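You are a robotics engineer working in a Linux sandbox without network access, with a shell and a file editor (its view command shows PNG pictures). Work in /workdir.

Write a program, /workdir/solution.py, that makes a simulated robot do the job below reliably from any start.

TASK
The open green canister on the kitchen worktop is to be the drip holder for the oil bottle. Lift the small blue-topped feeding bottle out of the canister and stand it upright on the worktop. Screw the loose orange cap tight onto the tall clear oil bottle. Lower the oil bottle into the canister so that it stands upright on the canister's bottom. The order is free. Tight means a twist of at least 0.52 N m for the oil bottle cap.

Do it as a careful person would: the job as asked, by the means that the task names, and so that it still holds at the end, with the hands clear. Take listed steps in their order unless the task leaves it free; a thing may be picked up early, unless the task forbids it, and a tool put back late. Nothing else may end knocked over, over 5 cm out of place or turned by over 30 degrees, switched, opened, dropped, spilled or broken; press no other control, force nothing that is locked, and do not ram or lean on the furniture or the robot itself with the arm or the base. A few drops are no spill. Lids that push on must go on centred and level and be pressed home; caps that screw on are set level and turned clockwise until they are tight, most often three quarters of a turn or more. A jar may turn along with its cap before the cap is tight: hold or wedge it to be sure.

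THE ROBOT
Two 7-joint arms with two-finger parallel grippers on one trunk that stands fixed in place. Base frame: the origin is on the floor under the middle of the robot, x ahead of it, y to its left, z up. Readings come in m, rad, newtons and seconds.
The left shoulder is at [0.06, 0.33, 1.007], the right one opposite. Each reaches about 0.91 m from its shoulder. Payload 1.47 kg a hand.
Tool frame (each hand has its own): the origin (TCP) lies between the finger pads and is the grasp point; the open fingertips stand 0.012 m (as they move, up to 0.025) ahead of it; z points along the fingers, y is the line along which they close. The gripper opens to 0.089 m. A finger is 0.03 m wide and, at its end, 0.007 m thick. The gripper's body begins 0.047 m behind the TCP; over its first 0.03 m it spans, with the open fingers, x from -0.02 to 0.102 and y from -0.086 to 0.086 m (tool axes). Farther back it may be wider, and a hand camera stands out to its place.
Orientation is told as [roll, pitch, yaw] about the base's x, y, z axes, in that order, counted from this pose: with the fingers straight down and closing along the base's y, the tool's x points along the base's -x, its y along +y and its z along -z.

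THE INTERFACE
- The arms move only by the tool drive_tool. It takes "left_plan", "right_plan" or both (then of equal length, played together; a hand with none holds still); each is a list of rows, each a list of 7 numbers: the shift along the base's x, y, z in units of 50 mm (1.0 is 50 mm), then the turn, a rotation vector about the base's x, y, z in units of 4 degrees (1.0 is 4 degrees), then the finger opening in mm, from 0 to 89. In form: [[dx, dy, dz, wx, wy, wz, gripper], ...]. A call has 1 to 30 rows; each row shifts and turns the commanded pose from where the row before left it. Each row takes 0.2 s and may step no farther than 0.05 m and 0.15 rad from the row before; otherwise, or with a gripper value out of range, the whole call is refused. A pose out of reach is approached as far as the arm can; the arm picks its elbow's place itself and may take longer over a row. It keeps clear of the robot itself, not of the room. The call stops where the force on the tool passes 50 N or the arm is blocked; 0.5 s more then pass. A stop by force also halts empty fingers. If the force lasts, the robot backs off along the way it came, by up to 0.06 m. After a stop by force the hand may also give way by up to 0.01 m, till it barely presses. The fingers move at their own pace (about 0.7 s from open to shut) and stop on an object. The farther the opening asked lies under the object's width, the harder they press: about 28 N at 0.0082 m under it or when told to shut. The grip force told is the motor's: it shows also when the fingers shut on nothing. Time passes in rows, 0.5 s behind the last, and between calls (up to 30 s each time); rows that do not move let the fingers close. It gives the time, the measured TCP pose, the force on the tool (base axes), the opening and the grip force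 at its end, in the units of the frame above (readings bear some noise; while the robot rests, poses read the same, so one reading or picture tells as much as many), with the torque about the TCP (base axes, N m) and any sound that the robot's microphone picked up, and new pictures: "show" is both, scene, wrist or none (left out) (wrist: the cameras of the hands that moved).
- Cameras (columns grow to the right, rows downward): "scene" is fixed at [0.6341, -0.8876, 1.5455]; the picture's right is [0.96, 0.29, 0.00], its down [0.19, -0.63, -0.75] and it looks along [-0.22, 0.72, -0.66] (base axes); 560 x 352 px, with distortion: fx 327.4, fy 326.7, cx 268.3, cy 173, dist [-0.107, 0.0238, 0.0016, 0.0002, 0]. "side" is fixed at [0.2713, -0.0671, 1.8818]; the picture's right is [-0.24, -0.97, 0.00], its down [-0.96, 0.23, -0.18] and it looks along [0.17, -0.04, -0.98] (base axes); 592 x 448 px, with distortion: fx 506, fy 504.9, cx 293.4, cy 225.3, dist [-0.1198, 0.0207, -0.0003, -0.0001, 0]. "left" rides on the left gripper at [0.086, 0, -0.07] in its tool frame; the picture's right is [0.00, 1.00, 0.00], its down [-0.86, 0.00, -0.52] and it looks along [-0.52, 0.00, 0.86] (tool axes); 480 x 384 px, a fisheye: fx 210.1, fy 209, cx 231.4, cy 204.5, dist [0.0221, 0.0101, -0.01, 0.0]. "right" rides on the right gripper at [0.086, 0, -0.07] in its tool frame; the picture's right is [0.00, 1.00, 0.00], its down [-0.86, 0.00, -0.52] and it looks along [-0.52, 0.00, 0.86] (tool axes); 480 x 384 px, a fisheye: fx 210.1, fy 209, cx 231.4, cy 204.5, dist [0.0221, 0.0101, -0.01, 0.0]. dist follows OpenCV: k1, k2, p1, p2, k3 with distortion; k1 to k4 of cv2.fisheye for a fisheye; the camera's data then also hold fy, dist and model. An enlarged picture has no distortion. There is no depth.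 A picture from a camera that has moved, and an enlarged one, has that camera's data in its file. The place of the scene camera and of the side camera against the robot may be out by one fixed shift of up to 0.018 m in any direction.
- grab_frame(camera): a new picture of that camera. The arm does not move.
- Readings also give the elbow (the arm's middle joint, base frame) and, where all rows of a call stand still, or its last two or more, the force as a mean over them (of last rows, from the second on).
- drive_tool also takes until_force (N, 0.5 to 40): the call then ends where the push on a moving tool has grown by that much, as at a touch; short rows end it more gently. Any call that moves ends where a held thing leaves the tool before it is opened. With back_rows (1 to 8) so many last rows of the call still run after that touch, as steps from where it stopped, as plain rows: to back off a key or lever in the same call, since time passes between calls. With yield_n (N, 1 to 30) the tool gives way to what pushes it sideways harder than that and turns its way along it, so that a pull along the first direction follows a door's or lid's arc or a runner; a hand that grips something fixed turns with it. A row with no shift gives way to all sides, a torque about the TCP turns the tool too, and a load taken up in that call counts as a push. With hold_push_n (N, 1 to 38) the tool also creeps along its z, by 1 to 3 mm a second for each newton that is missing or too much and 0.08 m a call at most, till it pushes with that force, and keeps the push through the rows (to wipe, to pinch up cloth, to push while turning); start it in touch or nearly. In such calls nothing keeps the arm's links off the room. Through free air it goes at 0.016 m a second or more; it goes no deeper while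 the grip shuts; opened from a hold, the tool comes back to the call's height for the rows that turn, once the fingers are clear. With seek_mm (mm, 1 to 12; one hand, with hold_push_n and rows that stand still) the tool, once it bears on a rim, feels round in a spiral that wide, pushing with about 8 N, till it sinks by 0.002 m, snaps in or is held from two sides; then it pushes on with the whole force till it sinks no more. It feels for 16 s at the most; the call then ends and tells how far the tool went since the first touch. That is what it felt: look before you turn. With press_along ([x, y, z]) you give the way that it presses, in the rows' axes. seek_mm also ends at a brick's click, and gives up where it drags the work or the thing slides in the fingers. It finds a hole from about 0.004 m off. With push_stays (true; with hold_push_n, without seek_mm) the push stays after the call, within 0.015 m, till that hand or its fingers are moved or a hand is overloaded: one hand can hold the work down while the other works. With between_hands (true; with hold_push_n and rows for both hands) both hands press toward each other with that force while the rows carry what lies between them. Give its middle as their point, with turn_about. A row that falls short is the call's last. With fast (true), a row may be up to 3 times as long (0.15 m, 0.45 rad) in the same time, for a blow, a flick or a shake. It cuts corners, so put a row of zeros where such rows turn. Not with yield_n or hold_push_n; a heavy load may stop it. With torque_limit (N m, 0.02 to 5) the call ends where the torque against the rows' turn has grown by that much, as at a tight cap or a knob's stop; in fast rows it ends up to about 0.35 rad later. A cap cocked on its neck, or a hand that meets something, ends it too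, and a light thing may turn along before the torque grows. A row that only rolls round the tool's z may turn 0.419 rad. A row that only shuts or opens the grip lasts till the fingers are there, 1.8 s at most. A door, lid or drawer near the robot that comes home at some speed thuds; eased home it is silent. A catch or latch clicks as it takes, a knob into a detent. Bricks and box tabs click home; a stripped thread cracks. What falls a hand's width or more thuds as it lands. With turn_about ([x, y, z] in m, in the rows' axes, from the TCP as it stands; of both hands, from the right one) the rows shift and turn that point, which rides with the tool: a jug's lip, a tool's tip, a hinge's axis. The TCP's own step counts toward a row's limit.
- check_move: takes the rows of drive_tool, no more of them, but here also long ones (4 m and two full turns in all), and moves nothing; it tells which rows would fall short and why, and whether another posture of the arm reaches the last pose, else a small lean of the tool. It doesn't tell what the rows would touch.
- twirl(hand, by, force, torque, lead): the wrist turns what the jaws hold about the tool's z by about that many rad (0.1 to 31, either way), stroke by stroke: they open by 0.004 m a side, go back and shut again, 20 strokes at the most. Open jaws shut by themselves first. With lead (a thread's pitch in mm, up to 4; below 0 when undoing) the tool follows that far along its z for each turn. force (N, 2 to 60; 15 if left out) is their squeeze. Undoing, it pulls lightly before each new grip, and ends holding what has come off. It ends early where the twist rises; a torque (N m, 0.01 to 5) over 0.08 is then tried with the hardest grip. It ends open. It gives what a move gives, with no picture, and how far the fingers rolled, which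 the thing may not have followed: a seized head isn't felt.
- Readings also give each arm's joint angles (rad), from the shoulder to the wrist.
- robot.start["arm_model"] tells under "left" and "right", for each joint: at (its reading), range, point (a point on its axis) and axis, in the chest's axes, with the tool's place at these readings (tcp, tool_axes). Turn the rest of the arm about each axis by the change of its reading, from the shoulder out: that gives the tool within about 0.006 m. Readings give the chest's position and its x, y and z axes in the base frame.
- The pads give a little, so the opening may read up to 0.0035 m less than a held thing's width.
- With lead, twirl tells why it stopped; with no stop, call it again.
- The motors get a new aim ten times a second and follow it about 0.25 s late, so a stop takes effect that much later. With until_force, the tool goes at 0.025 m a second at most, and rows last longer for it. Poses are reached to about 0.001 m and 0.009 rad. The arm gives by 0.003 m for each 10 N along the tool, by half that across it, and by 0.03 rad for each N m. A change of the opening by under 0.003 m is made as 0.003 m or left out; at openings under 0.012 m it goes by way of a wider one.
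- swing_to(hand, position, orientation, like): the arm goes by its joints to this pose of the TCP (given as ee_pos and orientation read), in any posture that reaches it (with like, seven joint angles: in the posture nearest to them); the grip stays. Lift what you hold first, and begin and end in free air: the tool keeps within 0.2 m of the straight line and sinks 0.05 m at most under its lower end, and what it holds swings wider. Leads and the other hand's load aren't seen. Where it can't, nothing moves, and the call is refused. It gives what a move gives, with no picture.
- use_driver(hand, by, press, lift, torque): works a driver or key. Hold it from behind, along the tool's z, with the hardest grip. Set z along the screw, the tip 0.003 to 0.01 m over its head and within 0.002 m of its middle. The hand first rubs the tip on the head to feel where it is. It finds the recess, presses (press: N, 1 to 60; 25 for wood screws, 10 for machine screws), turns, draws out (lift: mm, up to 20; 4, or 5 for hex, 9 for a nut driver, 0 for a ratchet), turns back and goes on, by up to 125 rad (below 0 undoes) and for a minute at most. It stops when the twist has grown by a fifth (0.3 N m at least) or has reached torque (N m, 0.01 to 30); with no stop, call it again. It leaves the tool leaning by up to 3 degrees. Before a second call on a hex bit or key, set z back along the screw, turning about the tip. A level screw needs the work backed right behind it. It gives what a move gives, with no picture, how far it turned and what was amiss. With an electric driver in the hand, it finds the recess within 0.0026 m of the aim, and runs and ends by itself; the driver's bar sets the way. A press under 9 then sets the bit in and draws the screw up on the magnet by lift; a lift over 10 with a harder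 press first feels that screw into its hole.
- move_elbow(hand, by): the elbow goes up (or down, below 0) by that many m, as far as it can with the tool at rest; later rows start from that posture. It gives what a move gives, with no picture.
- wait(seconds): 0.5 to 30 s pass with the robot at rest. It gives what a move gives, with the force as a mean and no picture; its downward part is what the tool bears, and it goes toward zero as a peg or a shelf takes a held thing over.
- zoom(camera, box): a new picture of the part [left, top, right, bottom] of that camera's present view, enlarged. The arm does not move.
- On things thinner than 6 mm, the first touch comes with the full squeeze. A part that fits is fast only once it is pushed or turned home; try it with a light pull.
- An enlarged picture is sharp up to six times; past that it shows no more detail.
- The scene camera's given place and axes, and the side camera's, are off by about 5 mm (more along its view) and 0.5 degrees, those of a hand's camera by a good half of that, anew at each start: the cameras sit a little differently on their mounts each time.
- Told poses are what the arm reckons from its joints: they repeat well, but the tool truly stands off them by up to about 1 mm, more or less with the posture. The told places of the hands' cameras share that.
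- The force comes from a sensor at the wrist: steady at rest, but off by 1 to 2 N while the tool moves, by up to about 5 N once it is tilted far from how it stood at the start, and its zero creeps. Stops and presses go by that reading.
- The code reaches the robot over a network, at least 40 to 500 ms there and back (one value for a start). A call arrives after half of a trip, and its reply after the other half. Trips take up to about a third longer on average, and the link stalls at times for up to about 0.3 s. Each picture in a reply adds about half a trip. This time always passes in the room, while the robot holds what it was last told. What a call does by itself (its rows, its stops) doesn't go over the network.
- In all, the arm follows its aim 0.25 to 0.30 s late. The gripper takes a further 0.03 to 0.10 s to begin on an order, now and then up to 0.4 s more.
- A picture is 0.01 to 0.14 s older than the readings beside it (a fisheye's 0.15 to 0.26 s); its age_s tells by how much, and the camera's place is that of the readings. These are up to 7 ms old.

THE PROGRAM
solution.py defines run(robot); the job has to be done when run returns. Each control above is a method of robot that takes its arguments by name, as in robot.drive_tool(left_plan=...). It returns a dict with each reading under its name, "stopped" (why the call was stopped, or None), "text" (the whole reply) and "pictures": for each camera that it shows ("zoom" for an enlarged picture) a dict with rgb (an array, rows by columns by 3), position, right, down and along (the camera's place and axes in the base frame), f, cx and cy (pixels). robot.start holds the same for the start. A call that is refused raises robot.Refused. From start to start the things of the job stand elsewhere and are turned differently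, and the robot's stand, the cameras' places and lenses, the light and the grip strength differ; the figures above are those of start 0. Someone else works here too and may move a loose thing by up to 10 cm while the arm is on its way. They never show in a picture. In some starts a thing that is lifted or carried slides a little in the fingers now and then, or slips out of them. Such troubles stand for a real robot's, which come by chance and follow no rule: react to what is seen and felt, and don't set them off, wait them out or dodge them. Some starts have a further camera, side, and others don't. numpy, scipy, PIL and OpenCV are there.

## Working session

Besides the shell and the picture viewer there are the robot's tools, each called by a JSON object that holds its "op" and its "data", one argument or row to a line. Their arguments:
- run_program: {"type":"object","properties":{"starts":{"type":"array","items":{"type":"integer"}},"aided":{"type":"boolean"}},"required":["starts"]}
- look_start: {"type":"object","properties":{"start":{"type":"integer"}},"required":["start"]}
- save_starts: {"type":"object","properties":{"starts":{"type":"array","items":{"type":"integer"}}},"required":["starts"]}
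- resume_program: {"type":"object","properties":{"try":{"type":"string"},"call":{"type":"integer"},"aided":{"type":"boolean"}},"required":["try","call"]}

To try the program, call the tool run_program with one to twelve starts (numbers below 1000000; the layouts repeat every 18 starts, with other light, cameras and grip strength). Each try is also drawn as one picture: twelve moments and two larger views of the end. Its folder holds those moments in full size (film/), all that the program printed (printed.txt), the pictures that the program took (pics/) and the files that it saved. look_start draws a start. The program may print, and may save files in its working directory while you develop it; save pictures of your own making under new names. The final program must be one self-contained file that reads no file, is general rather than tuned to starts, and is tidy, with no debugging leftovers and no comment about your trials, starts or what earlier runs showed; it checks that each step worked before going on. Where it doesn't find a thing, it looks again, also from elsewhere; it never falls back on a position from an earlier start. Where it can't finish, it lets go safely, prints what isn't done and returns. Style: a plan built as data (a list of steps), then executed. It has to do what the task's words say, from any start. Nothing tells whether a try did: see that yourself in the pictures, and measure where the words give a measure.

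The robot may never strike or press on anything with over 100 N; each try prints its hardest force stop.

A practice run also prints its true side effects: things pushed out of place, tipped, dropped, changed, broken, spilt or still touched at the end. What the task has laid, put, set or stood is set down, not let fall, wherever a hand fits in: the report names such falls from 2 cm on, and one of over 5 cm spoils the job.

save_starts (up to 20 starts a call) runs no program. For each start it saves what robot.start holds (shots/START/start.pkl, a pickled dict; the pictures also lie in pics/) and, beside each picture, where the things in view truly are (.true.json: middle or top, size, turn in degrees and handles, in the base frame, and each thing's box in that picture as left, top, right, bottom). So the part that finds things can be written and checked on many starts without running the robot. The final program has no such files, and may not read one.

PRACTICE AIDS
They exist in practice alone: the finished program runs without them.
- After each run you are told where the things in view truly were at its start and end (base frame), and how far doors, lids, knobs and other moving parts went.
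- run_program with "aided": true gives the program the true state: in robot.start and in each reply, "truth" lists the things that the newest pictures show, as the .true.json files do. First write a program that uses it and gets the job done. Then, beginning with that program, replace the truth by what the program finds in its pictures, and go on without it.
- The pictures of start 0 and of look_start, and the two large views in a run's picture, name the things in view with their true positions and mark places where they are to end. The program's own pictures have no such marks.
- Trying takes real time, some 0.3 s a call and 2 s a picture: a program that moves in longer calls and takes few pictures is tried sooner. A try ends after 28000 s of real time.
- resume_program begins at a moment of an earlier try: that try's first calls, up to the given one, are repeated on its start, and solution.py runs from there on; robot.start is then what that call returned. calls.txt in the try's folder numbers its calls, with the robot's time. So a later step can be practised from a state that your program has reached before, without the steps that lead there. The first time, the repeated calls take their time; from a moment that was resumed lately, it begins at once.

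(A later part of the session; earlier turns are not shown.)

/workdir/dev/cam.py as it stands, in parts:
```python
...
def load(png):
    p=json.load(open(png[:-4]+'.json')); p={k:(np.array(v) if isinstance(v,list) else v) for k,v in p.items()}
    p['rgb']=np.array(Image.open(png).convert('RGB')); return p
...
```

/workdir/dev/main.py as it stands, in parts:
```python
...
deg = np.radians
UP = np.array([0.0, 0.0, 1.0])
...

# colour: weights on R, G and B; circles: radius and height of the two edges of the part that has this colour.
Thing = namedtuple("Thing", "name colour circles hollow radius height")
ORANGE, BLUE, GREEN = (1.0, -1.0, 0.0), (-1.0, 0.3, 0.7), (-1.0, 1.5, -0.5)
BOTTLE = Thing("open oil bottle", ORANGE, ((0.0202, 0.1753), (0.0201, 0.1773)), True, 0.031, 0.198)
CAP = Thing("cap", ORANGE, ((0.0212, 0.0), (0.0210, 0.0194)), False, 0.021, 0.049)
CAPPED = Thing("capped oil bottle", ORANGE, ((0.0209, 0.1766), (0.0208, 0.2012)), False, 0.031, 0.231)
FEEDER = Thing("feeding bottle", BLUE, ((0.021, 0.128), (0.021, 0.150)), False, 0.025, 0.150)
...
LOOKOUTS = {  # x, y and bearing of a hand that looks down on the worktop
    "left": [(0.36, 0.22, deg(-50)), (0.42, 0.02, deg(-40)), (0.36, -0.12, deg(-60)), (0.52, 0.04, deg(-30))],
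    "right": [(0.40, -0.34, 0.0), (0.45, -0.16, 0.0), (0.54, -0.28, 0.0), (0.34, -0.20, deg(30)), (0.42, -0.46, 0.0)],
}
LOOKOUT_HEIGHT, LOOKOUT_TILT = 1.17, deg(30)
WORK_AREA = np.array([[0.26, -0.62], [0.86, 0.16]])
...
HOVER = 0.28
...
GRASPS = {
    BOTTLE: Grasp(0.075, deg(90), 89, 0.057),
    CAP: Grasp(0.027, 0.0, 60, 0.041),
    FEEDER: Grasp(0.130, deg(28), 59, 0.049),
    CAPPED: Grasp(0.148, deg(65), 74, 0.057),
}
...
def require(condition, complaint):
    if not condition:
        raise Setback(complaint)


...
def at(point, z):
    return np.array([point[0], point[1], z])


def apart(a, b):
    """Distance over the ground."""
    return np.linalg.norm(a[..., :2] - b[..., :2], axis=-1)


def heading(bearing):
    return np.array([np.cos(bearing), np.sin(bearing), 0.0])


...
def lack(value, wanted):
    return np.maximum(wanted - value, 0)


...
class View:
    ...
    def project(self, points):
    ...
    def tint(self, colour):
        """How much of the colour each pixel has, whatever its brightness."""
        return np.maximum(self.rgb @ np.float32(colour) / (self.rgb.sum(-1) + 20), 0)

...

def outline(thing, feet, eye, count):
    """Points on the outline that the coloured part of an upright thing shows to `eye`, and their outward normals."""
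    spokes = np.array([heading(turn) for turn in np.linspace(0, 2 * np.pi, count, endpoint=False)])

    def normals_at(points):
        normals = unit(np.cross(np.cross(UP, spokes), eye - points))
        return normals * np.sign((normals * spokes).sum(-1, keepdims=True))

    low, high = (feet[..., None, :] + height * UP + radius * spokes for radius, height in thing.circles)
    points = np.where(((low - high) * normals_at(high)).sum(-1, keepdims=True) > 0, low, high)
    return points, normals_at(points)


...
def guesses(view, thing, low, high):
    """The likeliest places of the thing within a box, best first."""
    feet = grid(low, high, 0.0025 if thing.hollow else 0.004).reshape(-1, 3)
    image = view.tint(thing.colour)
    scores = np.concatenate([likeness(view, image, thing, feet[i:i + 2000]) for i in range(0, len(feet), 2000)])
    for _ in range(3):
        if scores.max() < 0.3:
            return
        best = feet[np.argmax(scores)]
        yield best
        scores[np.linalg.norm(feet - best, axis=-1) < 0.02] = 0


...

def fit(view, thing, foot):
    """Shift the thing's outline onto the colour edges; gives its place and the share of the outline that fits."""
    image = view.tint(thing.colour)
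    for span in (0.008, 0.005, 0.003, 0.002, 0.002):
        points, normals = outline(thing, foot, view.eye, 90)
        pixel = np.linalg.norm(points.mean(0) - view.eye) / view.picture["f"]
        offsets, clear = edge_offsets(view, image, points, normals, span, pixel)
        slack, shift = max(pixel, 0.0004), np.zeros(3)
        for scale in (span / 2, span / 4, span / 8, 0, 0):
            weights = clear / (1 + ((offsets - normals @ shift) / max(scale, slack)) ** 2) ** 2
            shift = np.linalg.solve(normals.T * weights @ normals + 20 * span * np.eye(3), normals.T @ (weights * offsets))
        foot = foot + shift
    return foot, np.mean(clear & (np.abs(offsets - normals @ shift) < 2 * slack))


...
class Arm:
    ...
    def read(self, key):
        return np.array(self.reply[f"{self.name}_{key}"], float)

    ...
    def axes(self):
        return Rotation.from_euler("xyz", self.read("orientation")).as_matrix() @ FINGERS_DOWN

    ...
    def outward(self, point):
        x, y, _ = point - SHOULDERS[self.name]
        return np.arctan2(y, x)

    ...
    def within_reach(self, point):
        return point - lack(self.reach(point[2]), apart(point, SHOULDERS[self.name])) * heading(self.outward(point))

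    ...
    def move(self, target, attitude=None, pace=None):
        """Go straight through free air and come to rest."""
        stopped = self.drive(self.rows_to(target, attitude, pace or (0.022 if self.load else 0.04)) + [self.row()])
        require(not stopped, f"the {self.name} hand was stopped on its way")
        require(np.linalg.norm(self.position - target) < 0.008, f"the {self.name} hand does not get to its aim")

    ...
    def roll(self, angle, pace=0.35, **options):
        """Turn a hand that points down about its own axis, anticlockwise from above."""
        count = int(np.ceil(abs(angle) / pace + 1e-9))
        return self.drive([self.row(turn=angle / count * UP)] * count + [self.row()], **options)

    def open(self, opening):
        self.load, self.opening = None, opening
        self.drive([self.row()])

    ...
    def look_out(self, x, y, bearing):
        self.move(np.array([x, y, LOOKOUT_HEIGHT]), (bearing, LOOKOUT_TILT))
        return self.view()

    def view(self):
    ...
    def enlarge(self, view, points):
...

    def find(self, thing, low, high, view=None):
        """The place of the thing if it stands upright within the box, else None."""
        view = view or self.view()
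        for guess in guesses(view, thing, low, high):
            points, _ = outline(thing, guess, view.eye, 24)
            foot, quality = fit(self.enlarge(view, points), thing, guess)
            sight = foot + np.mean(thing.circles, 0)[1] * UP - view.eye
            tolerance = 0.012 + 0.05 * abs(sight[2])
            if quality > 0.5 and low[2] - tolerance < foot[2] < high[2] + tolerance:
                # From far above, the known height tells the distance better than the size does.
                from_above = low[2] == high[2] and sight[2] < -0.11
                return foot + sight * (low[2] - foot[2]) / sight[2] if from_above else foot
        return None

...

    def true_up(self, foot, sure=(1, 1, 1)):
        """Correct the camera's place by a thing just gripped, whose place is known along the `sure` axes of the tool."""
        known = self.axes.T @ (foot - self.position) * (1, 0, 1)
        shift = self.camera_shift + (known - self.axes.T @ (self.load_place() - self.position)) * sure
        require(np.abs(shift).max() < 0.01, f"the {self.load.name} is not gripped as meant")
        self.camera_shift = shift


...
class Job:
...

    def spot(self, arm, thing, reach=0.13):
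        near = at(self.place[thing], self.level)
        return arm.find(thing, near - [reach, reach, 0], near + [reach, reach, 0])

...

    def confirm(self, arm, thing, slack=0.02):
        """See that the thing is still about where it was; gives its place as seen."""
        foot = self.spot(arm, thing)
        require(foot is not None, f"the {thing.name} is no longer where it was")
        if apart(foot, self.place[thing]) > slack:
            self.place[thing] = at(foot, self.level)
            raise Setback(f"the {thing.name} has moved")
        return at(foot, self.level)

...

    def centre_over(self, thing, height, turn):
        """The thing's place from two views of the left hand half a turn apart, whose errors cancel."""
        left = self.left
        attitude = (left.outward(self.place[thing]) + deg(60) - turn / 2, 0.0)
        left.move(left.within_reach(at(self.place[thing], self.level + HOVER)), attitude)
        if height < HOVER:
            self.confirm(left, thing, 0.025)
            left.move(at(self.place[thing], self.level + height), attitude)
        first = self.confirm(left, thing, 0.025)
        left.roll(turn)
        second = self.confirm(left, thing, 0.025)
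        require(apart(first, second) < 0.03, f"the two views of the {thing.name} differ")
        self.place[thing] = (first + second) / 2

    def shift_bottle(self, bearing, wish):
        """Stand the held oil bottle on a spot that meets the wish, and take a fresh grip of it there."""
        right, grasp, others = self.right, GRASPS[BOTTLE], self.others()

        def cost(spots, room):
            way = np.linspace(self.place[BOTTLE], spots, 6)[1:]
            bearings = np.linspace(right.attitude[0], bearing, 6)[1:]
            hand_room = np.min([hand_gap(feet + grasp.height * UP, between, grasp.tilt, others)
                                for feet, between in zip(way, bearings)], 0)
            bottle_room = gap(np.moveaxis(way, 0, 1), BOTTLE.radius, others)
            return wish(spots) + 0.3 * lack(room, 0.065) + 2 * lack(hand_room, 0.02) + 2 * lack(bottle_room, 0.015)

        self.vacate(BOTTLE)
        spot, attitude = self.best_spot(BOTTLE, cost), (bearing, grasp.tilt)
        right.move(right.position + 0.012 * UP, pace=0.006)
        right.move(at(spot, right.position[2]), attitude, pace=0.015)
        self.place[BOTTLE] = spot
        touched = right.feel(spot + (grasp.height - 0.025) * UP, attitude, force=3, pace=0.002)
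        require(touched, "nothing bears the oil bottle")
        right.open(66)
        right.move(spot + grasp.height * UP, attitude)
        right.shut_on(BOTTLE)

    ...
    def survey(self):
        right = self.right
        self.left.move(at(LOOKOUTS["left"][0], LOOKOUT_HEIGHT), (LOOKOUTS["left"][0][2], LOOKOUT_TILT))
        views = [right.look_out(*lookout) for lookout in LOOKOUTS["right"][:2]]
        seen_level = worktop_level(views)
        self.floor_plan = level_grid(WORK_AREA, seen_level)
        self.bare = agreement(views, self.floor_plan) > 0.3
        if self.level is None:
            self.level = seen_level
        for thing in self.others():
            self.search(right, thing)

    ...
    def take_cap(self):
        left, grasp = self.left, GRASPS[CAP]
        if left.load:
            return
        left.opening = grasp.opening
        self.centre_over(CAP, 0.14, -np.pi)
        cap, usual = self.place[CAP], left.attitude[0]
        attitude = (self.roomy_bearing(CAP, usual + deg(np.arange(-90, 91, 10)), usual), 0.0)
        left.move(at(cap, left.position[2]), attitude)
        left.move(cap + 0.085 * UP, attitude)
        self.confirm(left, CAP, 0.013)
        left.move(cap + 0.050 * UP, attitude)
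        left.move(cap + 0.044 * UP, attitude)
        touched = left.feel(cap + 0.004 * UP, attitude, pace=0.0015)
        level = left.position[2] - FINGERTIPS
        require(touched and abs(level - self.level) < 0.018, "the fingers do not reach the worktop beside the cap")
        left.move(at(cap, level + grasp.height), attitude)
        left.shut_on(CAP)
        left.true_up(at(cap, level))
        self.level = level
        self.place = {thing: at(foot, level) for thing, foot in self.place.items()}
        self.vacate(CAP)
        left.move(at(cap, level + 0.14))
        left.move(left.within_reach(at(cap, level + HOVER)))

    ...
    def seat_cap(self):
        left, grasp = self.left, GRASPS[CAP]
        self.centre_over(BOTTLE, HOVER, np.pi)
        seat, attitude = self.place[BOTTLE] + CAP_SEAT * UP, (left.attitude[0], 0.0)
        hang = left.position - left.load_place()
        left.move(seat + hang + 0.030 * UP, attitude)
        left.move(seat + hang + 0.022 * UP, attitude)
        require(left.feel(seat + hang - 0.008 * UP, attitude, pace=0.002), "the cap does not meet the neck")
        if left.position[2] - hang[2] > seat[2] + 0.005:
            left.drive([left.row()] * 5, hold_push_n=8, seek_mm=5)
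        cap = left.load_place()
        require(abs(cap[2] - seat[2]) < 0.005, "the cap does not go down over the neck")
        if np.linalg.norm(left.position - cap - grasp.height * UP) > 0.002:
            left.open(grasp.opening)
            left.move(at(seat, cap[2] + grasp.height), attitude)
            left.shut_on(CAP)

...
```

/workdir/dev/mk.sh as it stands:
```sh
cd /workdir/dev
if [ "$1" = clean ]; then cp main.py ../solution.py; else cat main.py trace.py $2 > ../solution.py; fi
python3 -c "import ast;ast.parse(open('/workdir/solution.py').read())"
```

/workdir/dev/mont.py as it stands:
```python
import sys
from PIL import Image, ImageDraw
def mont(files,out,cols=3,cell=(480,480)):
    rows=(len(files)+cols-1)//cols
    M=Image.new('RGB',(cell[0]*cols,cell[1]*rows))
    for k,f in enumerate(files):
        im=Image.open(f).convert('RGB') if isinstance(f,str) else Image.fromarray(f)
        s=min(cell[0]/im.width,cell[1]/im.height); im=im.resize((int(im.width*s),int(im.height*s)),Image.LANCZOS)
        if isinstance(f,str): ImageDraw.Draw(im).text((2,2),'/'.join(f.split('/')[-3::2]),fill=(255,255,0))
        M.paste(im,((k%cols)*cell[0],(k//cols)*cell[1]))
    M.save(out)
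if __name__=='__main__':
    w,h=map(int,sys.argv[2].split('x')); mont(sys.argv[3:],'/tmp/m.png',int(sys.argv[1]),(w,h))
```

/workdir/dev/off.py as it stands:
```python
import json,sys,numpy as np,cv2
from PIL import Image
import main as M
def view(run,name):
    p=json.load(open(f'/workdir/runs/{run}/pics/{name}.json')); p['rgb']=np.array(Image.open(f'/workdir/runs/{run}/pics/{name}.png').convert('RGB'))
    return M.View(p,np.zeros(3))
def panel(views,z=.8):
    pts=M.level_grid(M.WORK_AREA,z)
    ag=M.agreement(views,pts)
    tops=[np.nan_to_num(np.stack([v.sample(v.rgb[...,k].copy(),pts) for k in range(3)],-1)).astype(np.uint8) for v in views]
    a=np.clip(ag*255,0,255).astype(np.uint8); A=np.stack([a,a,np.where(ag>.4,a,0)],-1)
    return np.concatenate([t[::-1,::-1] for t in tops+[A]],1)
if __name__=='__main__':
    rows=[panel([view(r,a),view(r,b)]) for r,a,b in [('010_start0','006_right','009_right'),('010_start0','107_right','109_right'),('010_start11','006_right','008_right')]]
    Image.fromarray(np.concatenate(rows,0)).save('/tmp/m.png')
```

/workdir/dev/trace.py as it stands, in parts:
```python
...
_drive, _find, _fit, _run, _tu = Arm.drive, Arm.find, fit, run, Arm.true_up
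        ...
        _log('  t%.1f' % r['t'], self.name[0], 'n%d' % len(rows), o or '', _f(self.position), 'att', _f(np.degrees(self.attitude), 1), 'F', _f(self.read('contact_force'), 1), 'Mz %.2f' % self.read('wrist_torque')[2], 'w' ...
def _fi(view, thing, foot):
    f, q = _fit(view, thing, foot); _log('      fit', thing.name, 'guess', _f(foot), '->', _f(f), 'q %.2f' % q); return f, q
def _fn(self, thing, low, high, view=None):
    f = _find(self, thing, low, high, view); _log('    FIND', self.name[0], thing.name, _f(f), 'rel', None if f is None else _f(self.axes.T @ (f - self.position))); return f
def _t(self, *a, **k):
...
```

View /tmp/m.png

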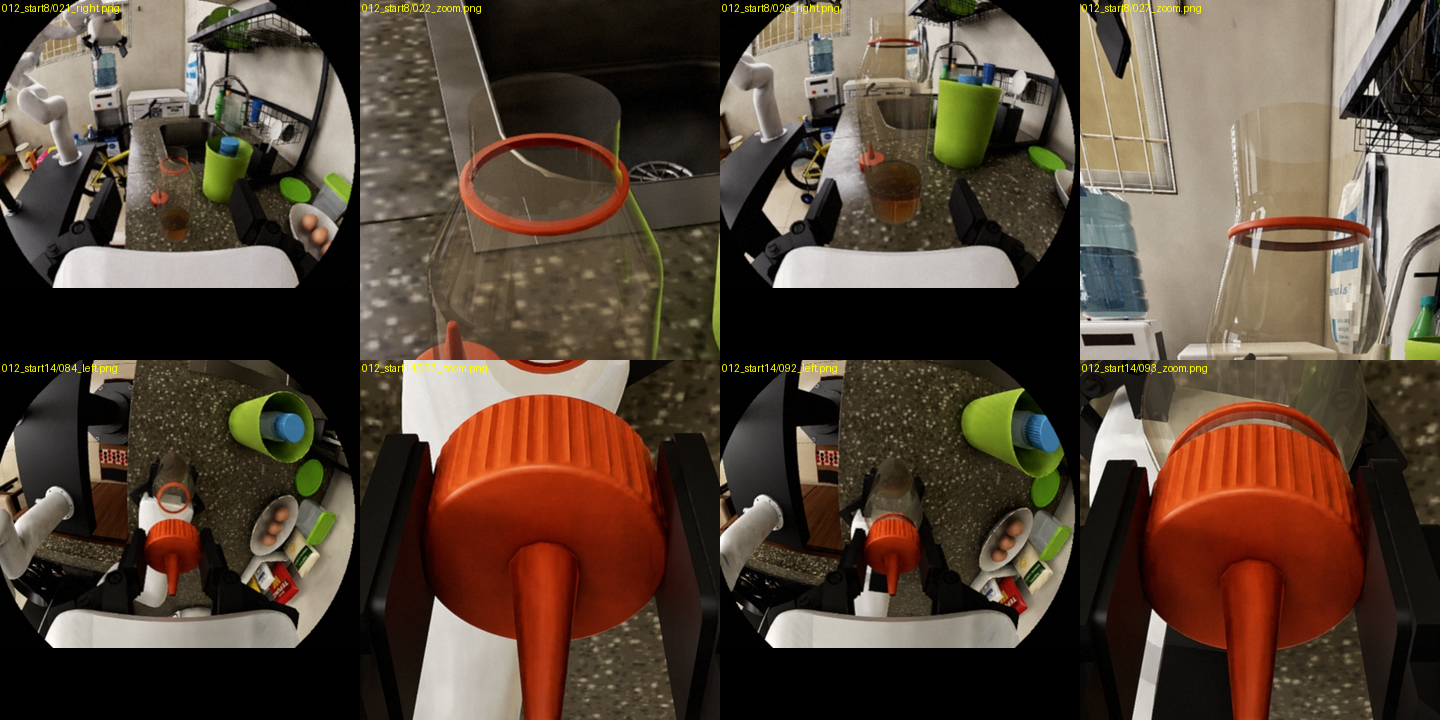

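```bash
cd /workdir/dev; python3 - <<'E'
s=open('main.py').read()
def rep(a,b):
    global s
    assert s.count(a)==1,(s.count(a),a)
    s=s.replace(a,b)
def block(start,end,new):
    global s
    i=s.index(start); j=s.index(end,i)
    s=s[:i]+new+s[j:]
rep('''# colour: weights on R, G and B; circles: radius and height of the two edges of the part that has this colour.
Thing = namedtuple("Thing", "name colour circles hollow radius height")''','''# colour: weights on R, G and B; circles: radius and height of the two edges of the part that has this colour;
# arc: how far round from the far side its outline is used.
Thing = namedtuple("Thing", "name colour circles hollow radius height arc", defaults=[np.pi])''')
rep('''CAPPED = Thing(''','''CAP_TOP = CAP._replace(arc=deg(100))  # the neck's ring shows behind the lower edge of a held cap
CAPPED = Thing(''')
rep('''    spokes = np.array([heading(turn) for turn in np.linspace(0, 2 * np.pi, count, endpoint=False)])
''','''    x, y, _ = feet.reshape(-1, 3).mean(0) - eye
    spokes = np.array([heading(np.arctan2(y, x) + thing.arc * (2 * i + 1 - count) / count) for i in range(count)])
''')
block("    def find(self","    def true_up",'''    def find(self, thing, middle, spread, standing=True):
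        """The place of the thing if it is upright and within `spread` of `middle`, else None."""
        view = self.view()
        for guess in guesses(view, thing, middle - spread, middle + spread):
            points, _ = outline(thing._replace(arc=np.pi), guess, view.eye, 24)
            foot, quality = fit(self.enlarge(view, points), thing, guess)
            sight = foot + np.mean(thing.circles, 0)[1] * UP - view.eye
            if quality > 0.5 and abs(foot[2] - middle[2]) < max(spread[2], 0.008) + 0.004 + 0.05 * abs(sight[2]):
                # From far above, the known height tells the distance better than the size does.
                return foot + sight * (middle[2] - foot[2]) / sight[2] if standing and sight[2] < -0.11 else foot
        return None

    def load_place(self):
        """Where the foot of the held thing hangs now."""
        middle = self.position - (GRASPS[self.load].height + 0.008) * UP
        foot = self.find(CAP_TOP if self.load is CAP else self.load, middle, np.array([0.016, 0.016, 0.028]), False)
        require(foot is not None, f"the {self.load.name} does not sit right in the fingers")
        return foot

''')
block("    def spot(self","    def confirm",'''    def spot(self, arm, thing):
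        """Look for the thing where it was, then round about."""
        near = at(self.place[thing], self.level)
        foot = arm.find(thing, near, np.array([0.02, 0.02, 0.012]))
        return arm.find(thing, near, np.array([0.13, 0.13, 0])) if foot is None else foot

    def search(self, arm, thing):
        """Look for the thing all over the worktop, from one lookout after another."""
        box = at(WORK_AREA.mean(0), self.level), at(np.ptp(WORK_AREA, axis=0) / 2, 0)
        foot = arm.find(thing, *box)
        for lookout in LOOKOUTS[arm.name]:
            if foot is None:
                arm.look_out(*lookout)
                foot = arm.find(thing, *box)
        require(foot is not None, f"the {thing.name} is not to be seen standing on the worktop")
        self.place[thing] = at(foot, self.level)

''')
rep('''        self.move(np.array([x, y, LOOKOUT_HEIGHT]), (bearing, LOOKOUT_TILT))
        return self.view()
''','''        self.move(np.array([x, y, LOOKOUT_HEIGHT]), (bearing, LOOKOUT_TILT))
''')
rep('''        self.left.move(at(LOOKOUTS["left"][0], LOOKOUT_HEIGHT), (LOOKOUTS["left"][0][2], LOOKOUT_TILT))
        views = [right.look_out(*lookout) for lookout in LOOKOUTS["right"][:2]]
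''','''        self.left.look_out(*LOOKOUTS["left"][0])
        views = []
        for lookout in LOOKOUTS["right"][:2]:
            right.look_out(*lookout)
            views.append(right.view())
''')
rep('''        self.left.move(at(LOOKOUTS["left"][0], LOOKOUT_HEIGHT), (LOOKOUTS["left"][0][2], LOOKOUT_TILT))
''','''        self.left.look_out(*LOOKOUTS["left"][0])
''')
open('main.py','w').write(s)
t=open('trace.py').read()
t=t.replace("def _fn(self, thing, low, high, view=None):\n    f = _find(self, thing, low, high, view)","def _fn(self, thing, *a):\n    f = _find(self, thing, *a)")
open('trace.py','w').write(t)
E
cat > t7.py <<'E'
import numpy as np,glob,os,json
import main as M, off
np.set_printoptions(precision=1,suppress=True)
# cap in the left hand: full outline against top only, in the tool's axes (from the camera's place)
C=np.array([[0,1,0],[-.86,0,-.52],[-.52,0,.86]]);C=C/np.linalg.norm(C,axis=1,keepdims=True)
for run in ['010_start0','012_start0','012_start11','012_start14']:
    names=sorted(os.path.basename(f)[:-4] for f in glob.glob(f'/workdir/runs/{run}/pics/*.png'))
    for a,b in zip(names,names[1:]):
        if not(a.endswith('left') and b.endswith('zoom')): continue
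        v,z=off.view(run,a),off.view(run,b)
        R=v.axes.T@C; tcp=v.eye-R@[.086,0,-.07]
        if abs(R[2,2]+1)>.01: continue
        mid=tcp-.035*M.UP; sp=np.array([.016,.016,.028]); out=[]
        px=z.project(tcp-.017*M.UP)
        if not(100<px[0]<400 and 100<px[1]<400): continue
        for th in (M.CAP,M.CAP_TOP):
            g=next(M.guesses(v,th,mid-sp,mid+sp),None)
            if g is None: break
            f,q=M.fit(z,th,g); out+= [R.T@(g-tcp)*1000, R.T@(f-tcp)*1000,'q%.2f'%q]
        if out: print(run,a,'z%.3f'%tcp[2],*out)
v,z=off.view('012_start8','026_right'),off.view('012_start8','027_zoom')
mid=np.array([.4927,-.1319,.796]);sp=np.array([.02,.02,.012])
for g in M.guesses(v,M.BOTTLE,mid-sp,mid+sp): f,q=M.fit(z,M.BOTTLE,g); print(g*1000,f*1000,q)
E
python3 t7.py
```

```text
010_start0 060_left z0.827 [ 4.8  2.7 23. ] [-0.6  2.4 28.9] q0.83 [-2.9  5.1 31. ] [-3.6  2.8 30.9] q0.86
010_start0 073_left z1.069 [-3.7 -0.5 35. ] [-1.1  2.6 29.2] q0.89 [ 3.7  4.4 27. ] [-2.8  2.7 30.4] q0.86
010_start0 079_left z1.011 [ 3.5  4.4 27. ] [-1.2  2.5 29.3] q0.80 [ 3.5  4.4 27. ] [-2.8  2.6 30.3] q0.87
010_start0 083_left z1.009 [-8.9  0.3 39. ] [ 1.   2.3 27.7] q0.82 [ 9.  -0.1 23. ] [-1.5  2.5 29.4] q0.86
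012_start0 058_left z0.826 [ 7.8  1.9 19. ] [ 6.   3.6 18.4] q0.33 [-0.   0.5 63. ] [ 1.7  0.6 64.7] q0.17
012_start0 080_left z1.079 [ 3.3  4.5 23. ] [-1.7  2.6 29.5] q0.92 [-0.  -0.1 27. ] [-3.2  2.8 30.5] q0.84
012_start0 086_left z1.011 [ 3.3  4.6 27. ] [-1.7  2.6 29.5] q0.82 [-0.6  4.  27. ] [-2.6  2.6 30. ] q0.88
012_start0 090_left z1.008 [ 3.6  2.  23. ] [ 0.9  2.5 28.1] q0.77 [ 9.   0.4 23. ] [-2.5  2.7 30.3] q0.88
012_start11 057_left z0.826 [ 7.5  2.7 19. ] [ 2.7  1.7 23.4] q0.79 [ 7.4  2.7 51. ] [ 6.1  1.3 50.3] q0.17
012_start11 079_left z1.079 [-1.3  3.7 27. ] [ 2.2  1.7 24. ] q0.91 [12.6 -0.4 15.1] [ 4.   1.4 22.8] q0.76
012_start11 085_left z1.010 [ 7.6  2.3 19. ] [ 7.5  0.6 20.1] q0.53 [12.6 -0.3 15. ] [ 4.6  1.3 22.2] q0.73
012_start11 092_left z1.009 [ 5.6 -0.9 23. ] [ 4.2  1.6 23.6] q0.61 [14.4  0.6 15. ] [ 9.5  2.4 19.6] q0.57
012_start14 065_left z0.826 [ 8.7 -2.  19. ] [ 1.5 -0.5 27.3] q0.72 [ 4.9 -2.8 63. ] [ 5.2 -0.7 65.1] q0.16
012_start14 086_left z1.079 [-3.9 -0.5 27. ] [ 1.1 -0.3 27.7] q0.89 [ 8.  1. 23.] [-1.3 -0.1 29.4] q0.87
012_start14 092_left z1.011 [ 4.   0.6 23. ] [ 1.  -0.4 27.7] q0.78 [12.5 -2.4 19. ] [ 8.  -1.8 22.1] q0.57
012_start14 128_left z0.826 [ 8.9 -0.6 19. ] [ 0.8 -0.5 27.1] q0.76 [ 3.7  1.4 59. ] [ 4.4  1.2 59.7] q0.11
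012_start14 148_left z1.080 [-3.9 -0.5 27. ] [ 0.5 -0.3 27.6] q0.84 [ 8.  1. 23.] [-1.4 -0.2 28.9] q0.84
012_start14 154_left z1.011 [ 4.   0.5 23. ] [ 0.5 -0.5 27.5] q0.76 [12.4 -2.4 19. ] [ 7.3 -1.8 22. ] q0.56
012_start14 158_left z1.008 [ 1.7 -3.6 27. ] [ 3.3 -0.6 25.5] q0.77 [14.3 -1.8 15. ] [ 9.6  0.2 21. ] q0.53
[ 492.7 -124.4  801.5] [ 493.7 -129.7  800.1] 0.7888888888888889
[ 490.2 -144.4  799. ] [ 493.1 -131.5  799.8] 0.7888888888888889
[ 475.2 -111.9  806.5] [ 477.8 -112.5  808.1] 0.24444444444444444
```

```bash
cd /workdir/dev; python3 - <<'E'
s=open('main.py').read()
def rep(a,b):
    global s
    assert s.count(a)==1,(s.count(a),a)
    s=s.replace(a,b)
rep('''        best = feet[np.argmax(scores)]
        yield best
        scores[np.linalg.norm(feet - best, axis=-1) < 0.02] = 0
''','''        near = np.linalg.norm(feet - feet[np.argmax(scores)], axis=-1) < 0.025
        yield np.average(feet, 0, near * lack(0.85 * scores.max(), scores))
        scores[near] = 0
''')
open('main.py','w').write(s)
E
python3 t7.py
```

```text
010_start0 060_left z0.827 [-0.6  2.8 29.8] [-0.6  2.4 28.9] q0.83 [-0.9  4.2 30.7] [-3.6  2.8 30.9] q0.87
010_start0 073_left z1.069 [-2.3  2.2 31.1] [-1.1  2.6 29.2] q0.89 [ 0.6  2.5 29.3] [-2.8  2.7 30.3] q0.86
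010_start0 079_left z1.011 [ 2.7  2.2 27.6] [-1.2  2.5 29.3] q0.80 [-0.2  2.6 29.6] [-2.8  2.6 30.3] q0.87
010_start0 083_left z1.009 [ 0.   1.7 30.3] [ 1.   2.3 27.7] q0.82 [ 1.8  1.6 28.5] [-2.6  2.5 30.1] q0.87
012_start0 058_left z0.826 [-1.2  2.1 29.2] [-0.9  2.6 28.7] q0.64 [ 4.5  3.  57.3] [ 5.5  4.3 59.3] q0.20
012_start0 080_left z1.079 [-2.4  2.3 30.5] [-1.7  2.6 29.5] q0.92 [-0.6  2.5 29.8] [-3.2  2.8 30.5] q0.84
012_start0 086_left z1.011 [ 2.6  2.3 27.2] [-1.7  2.6 29.5] q0.82 [-0.6  2.4 29.4] [-2.6  2.6 30. ] q0.88
012_start0 090_left z1.008 [ 0.3  1.9 29.5] [ 0.9  2.5 28.1] q0.77 [ 2.6  2.1 27.8] [-2.6  2.7 30.4] q0.88
012_start11 057_left z0.826 [-0.2  2.6 25.8] [ 2.7  1.7 23.4] q0.79 [ 6.   2.8 55.6] [ 6.7  2.4 55.6] q0.11
012_start11 079_left z1.079 [ 1.3  1.5 25.1] [ 2.2  1.7 24. ] q0.91 [ 5.6  1.5 22.2] [ 0.3  1.8 25.2] q0.86
012_start11 085_left z1.010 [ 6.   1.8 22.3] [ 2.1  1.7 24. ] q0.83 [ 5.7  1.6 22.1] [ 0.5  1.7 25. ] q0.87
012_start11 092_left z1.009 [ 3.3  1.  26. ] [ 4.1  1.6 23.6] q0.61 [ 7.5  0.6 22.9] [-1.5  1.5 27.3] q0.86
012_start14 065_left z0.826 [ 3.  -2.2 25.4] [ 1.5 -0.5 27.3] q0.77 [ 5.9 -1.3 59. ] [ 4.4  0.8 60.3] q0.16
012_start14 086_left z1.079 [-0.8 -0.3 30. ] [ 1.1 -0.3 27.7] q0.89 [ 4.4 -0.4 26.5] [-1.4 -0.1 29.4] q0.87
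012_start14 092_left z1.011 [ 4.1 -0.6 26.7] [ 1.  -0.4 27.7] q0.78 [ 6.3 -0.7 25. ] [-1.  -0.2 29. ] q0.87
012_start14 128_left z0.826 [ 4.2 -1.4 23.6] [ 0.8 -0.5 27.1] q0.76 [ 5.2  0.3 58.6] [ 5.9 -0.6 58.9] q0.13
012_start14 148_left z1.080 [-1.3 -0.2 29.6] [ 0.5 -0.3 27.6] q0.84 [ 4.2 -0.3 26.3] [-1.9 -0.2 29.2] q0.84
012_start14 154_left z1.011 [ 3.8 -0.6 26.5] [ 0.5 -0.5 27.5] q0.76 [ 5.8 -0.5 24.7] [-1.4 -0.3 28.8] q0.84
012_start14 158_left z1.008 [ 2.4 -1.4 27.5] [ 3.3 -0.6 25.6] q0.76 [ 7.  -1.5 23.8] [-1.7 -0.4 28.9] q0.88
[ 493.5 -125.   801.6] [ 493.7 -129.6  800.1] 0.7888888888888889
[ 487.8 -151.1  796.6] [ 487.1 -144.2  797.9] 0.5222222222222223
```

```bash
cd /workdir/dev; python3 - <<'E'
import off,main as M,numpy as np
from mont import mont
L=[]
for r,a,b in (('012_start0','058_left','059_zoom'),('012_start14','065_left','066_zoom')):
    for n in (a,b):
        v=off.view(r,n); L+=[v.rgb.astype(np.uint8), np.repeat(np.clip(v.tint(M.ORANGE)*400,0,255).astype(np.uint8)[...,None],3,2)]
mont(L,'/tmp/m.png',4,(360,360))
E
```

```text
(no output)
```

View /tmp/m.png

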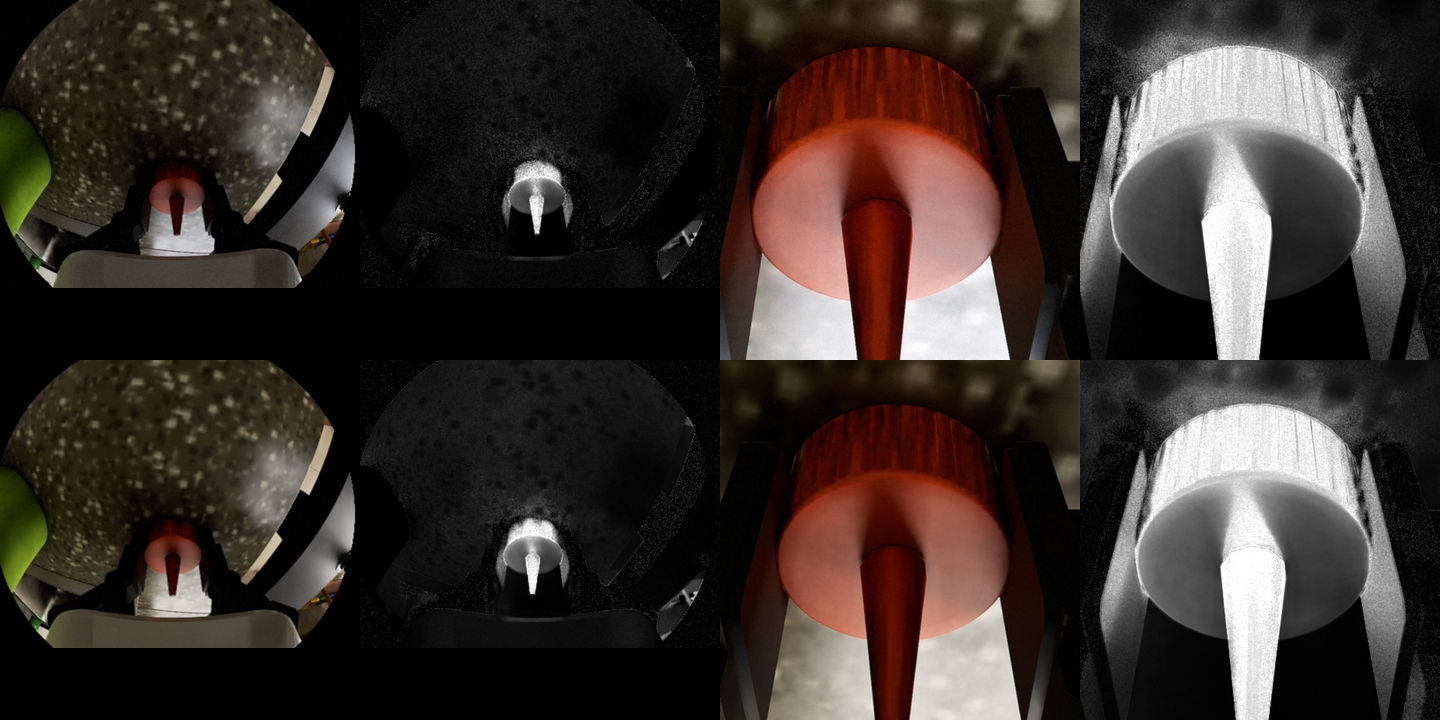

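```bash
cd /workdir/dev; python3 - <<'E'
s=open('main.py').read()
def rep(a,b):
    global s
    assert s.count(a)==1,(s.count(a),a)
    s=s.replace(a,b)
def block(start,end,new):
    global s
    i=s.index(start); j=s.index(end,i)
    s=s[:i]+new+s[j:]
rep('''has this colour;
# arc: how far round from the far side its outline is used.
Thing = namedtuple("Thing", "name colour circles hollow radius height arc", defaults=[np.pi])''','''has this colour.
Thing = namedtuple("Thing", "name colour circles hollow radius height")''')
rep('''CAP_TOP = CAP._replace(arc=deg(100))  # the neck's ring shows behind the lower edge of a held cap
''','')
rep('''def outline(thing, feet, eye, count):
    """Points on the outline that the coloured part of an upright thing shows to `eye`, and their outward normals."""
''','''def outline(thing, feet, eye, count, arc=np.pi):
    """Points on the outline that the coloured part of an upright thing shows to `eye`, and their outward normals.

    They reach from its far side round by `arc` either way.
    """
''')
rep("thing.arc * (2","arc * (2")
rep("def fit(view, thing, foot):","def fit(view, thing, foot, arc):")
rep("outline(thing, foot, view.eye, 90)","outline(thing, foot, view.eye, 90, arc)")
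block("    def find(self","    def true_up",'''    def find(self, thing, middle, spread):
        """The place of the thing if it is upright and within `spread` of `middle`, else None."""
        view, held = self.view(), thing is self.load
        arc = deg(100) if held and thing is CAP else np.pi  # the neck's ring may blend with the cap's lower edge
        for guess in guesses(view, thing, middle - spread, middle + spread):
            points, _ = outline(thing, guess, view.eye, 24)
            foot, quality = fit(self.enlarge(view, points), thing, guess, arc)
            sight = foot + np.mean(thing.circles, 0)[1] * UP - view.eye
            if quality > 0.5 and abs(foot[2] - middle[2]) < max(spread[2], 0.012) + 0.05 * abs(sight[2]):
                # From far above, the known height tells the distance better than the size does.
                return foot if held or sight[2] > -0.11 else foot + sight * (middle[2] - foot[2]) / sight[2]
        return None

    def load_place(self):
        """Where the foot of the held thing hangs now."""
        middle = self.position - (GRASPS[self.load].height + 0.008) * UP
        foot = self.find(self.load, middle, np.array([0.016, 0.016, 0.028]))
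        require(foot is not None, f"the {self.load.name} does not sit right in the fingers")
        return foot

''')
block("    def centre_over","    def shift_bottle",'''    def centre_over(self, thing, height):
        """The thing's place from two views of the left hand half a turn apart, whose errors cancel.

        The wrist ends wound up for screwing.
        """
        left = self.left
        attitude = (left.outward(self.place[thing]) + deg(150), 0.0)
        left.move(left.within_reach(at(self.place[thing], self.level + HOVER)), attitude)
        if height < HOVER:
            self.place[thing] = self.confirm(left, thing)
            left.move(at(self.place[thing], self.level + height), attitude)
        seen = []
        for turn in (-np.pi, np.pi):
            left.roll(turn)
            seen.append(self.confirm(left, thing))
        require(apart(*seen) < 0.025, f"the two views of the {thing.name} differ")
        self.place[thing] = np.mean(seen, 0)

''')
rep("self.centre_over(CAP, 0.14, -np.pi)","self.centre_over(CAP, 0.14)")
rep("self.centre_over(BOTTLE, HOVER, np.pi)","self.centre_over(BOTTLE, HOVER)")
rep("usual + deg(np.arange(-90, 91, 10))","usual - deg(np.arange(0, 181, 10))")
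open('main.py','w').write(s)
t=open('trace.py').read()
t=t.replace("def _fi(view, thing, foot):\n    f, q = _fit(view, thing, foot)","def _fi(view, thing, foot, *a):\n    f, q = _fit(view, thing, foot, *a)")
open('trace.py','w').write(t)
t=open('t7.py').read()
t=t.replace("for th in (M.CAP,M.CAP_TOP):","for arc in (np.radians(100),):\n            th=M.CAP").replace("M.fit(z,th,g)","M.fit(z,th,g,arc)").replace("M.fit(z,M.BOTTLE,g)","M.fit(z,M.BOTTLE,g,np.pi)")
open('t7.py','w').write(t)
E
python3 t7.py; cd ..; sh dev/mk.sh dev
```

```text
010_start0 060_left z0.827 [-0.6  2.8 29.8] [-3.6  2.8 30.9] q0.87
010_start0 073_left z1.069 [-2.3  2.2 31.1] [-2.8  2.7 30.4] q0.86
010_start0 079_left z1.011 [ 2.7  2.2 27.6] [-2.8  2.6 30.3] q0.87
010_start0 083_left z1.009 [ 0.   1.7 30.3] [-2.6  2.5 30.1] q0.87
012_start0 058_left z0.826 [-1.2  2.1 29.2] [-0.8  2.7 28.6] q0.47
012_start0 080_left z1.079 [-2.4  2.3 30.5] [-3.2  2.8 30.5] q0.84
012_start0 086_left z1.011 [ 2.6  2.3 27.2] [-2.6  2.6 30. ] q0.88
012_start0 090_left z1.008 [ 0.3  1.9 29.5] [-2.6  2.7 30.4] q0.88
012_start11 057_left z0.826 [-0.2  2.6 25.8] [ 2.1  1.6 23.8] q0.67
012_start11 079_left z1.079 [ 1.3  1.5 25.1] [ 0.3  1.8 25.2] q0.86
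012_start11 085_left z1.010 [ 6.   1.8 22.3] [ 0.5  1.7 25. ] q0.87
012_start11 092_left z1.009 [ 3.3  1.  26. ] [-1.5  1.5 27.4] q0.87
012_start14 065_left z0.826 [ 3.  -2.2 25.4] [ 1.  -0.5 27.6] q0.68
012_start14 086_left z1.079 [-0.8 -0.3 30. ] [-1.5 -0.1 29.5] q0.87
012_start14 092_left z1.011 [ 4.1 -0.6 26.7] [-1.  -0.2 29. ] q0.87
012_start14 128_left z0.826 [ 4.2 -1.4 23.6] [-0.2 -0.5 27.8] q0.69
012_start14 148_left z1.080 [-1.3 -0.2 29.6] [-2.2 -0.1 29.4] q0.86
012_start14 154_left z1.011 [ 3.8 -0.6 26.5] [-1.4 -0.3 28.8] q0.83
012_start14 158_left z1.008 [ 2.4 -1.4 27.5] [-1.8 -0.4 28.9] q0.88
[ 493.5 -125.   801.6] [ 493.7 -129.6  800.1] 0.7888888888888889
[ 487.8 -151.1  796.6] [ 487.1 -144.2  797.9] 0.5222222222222223
```

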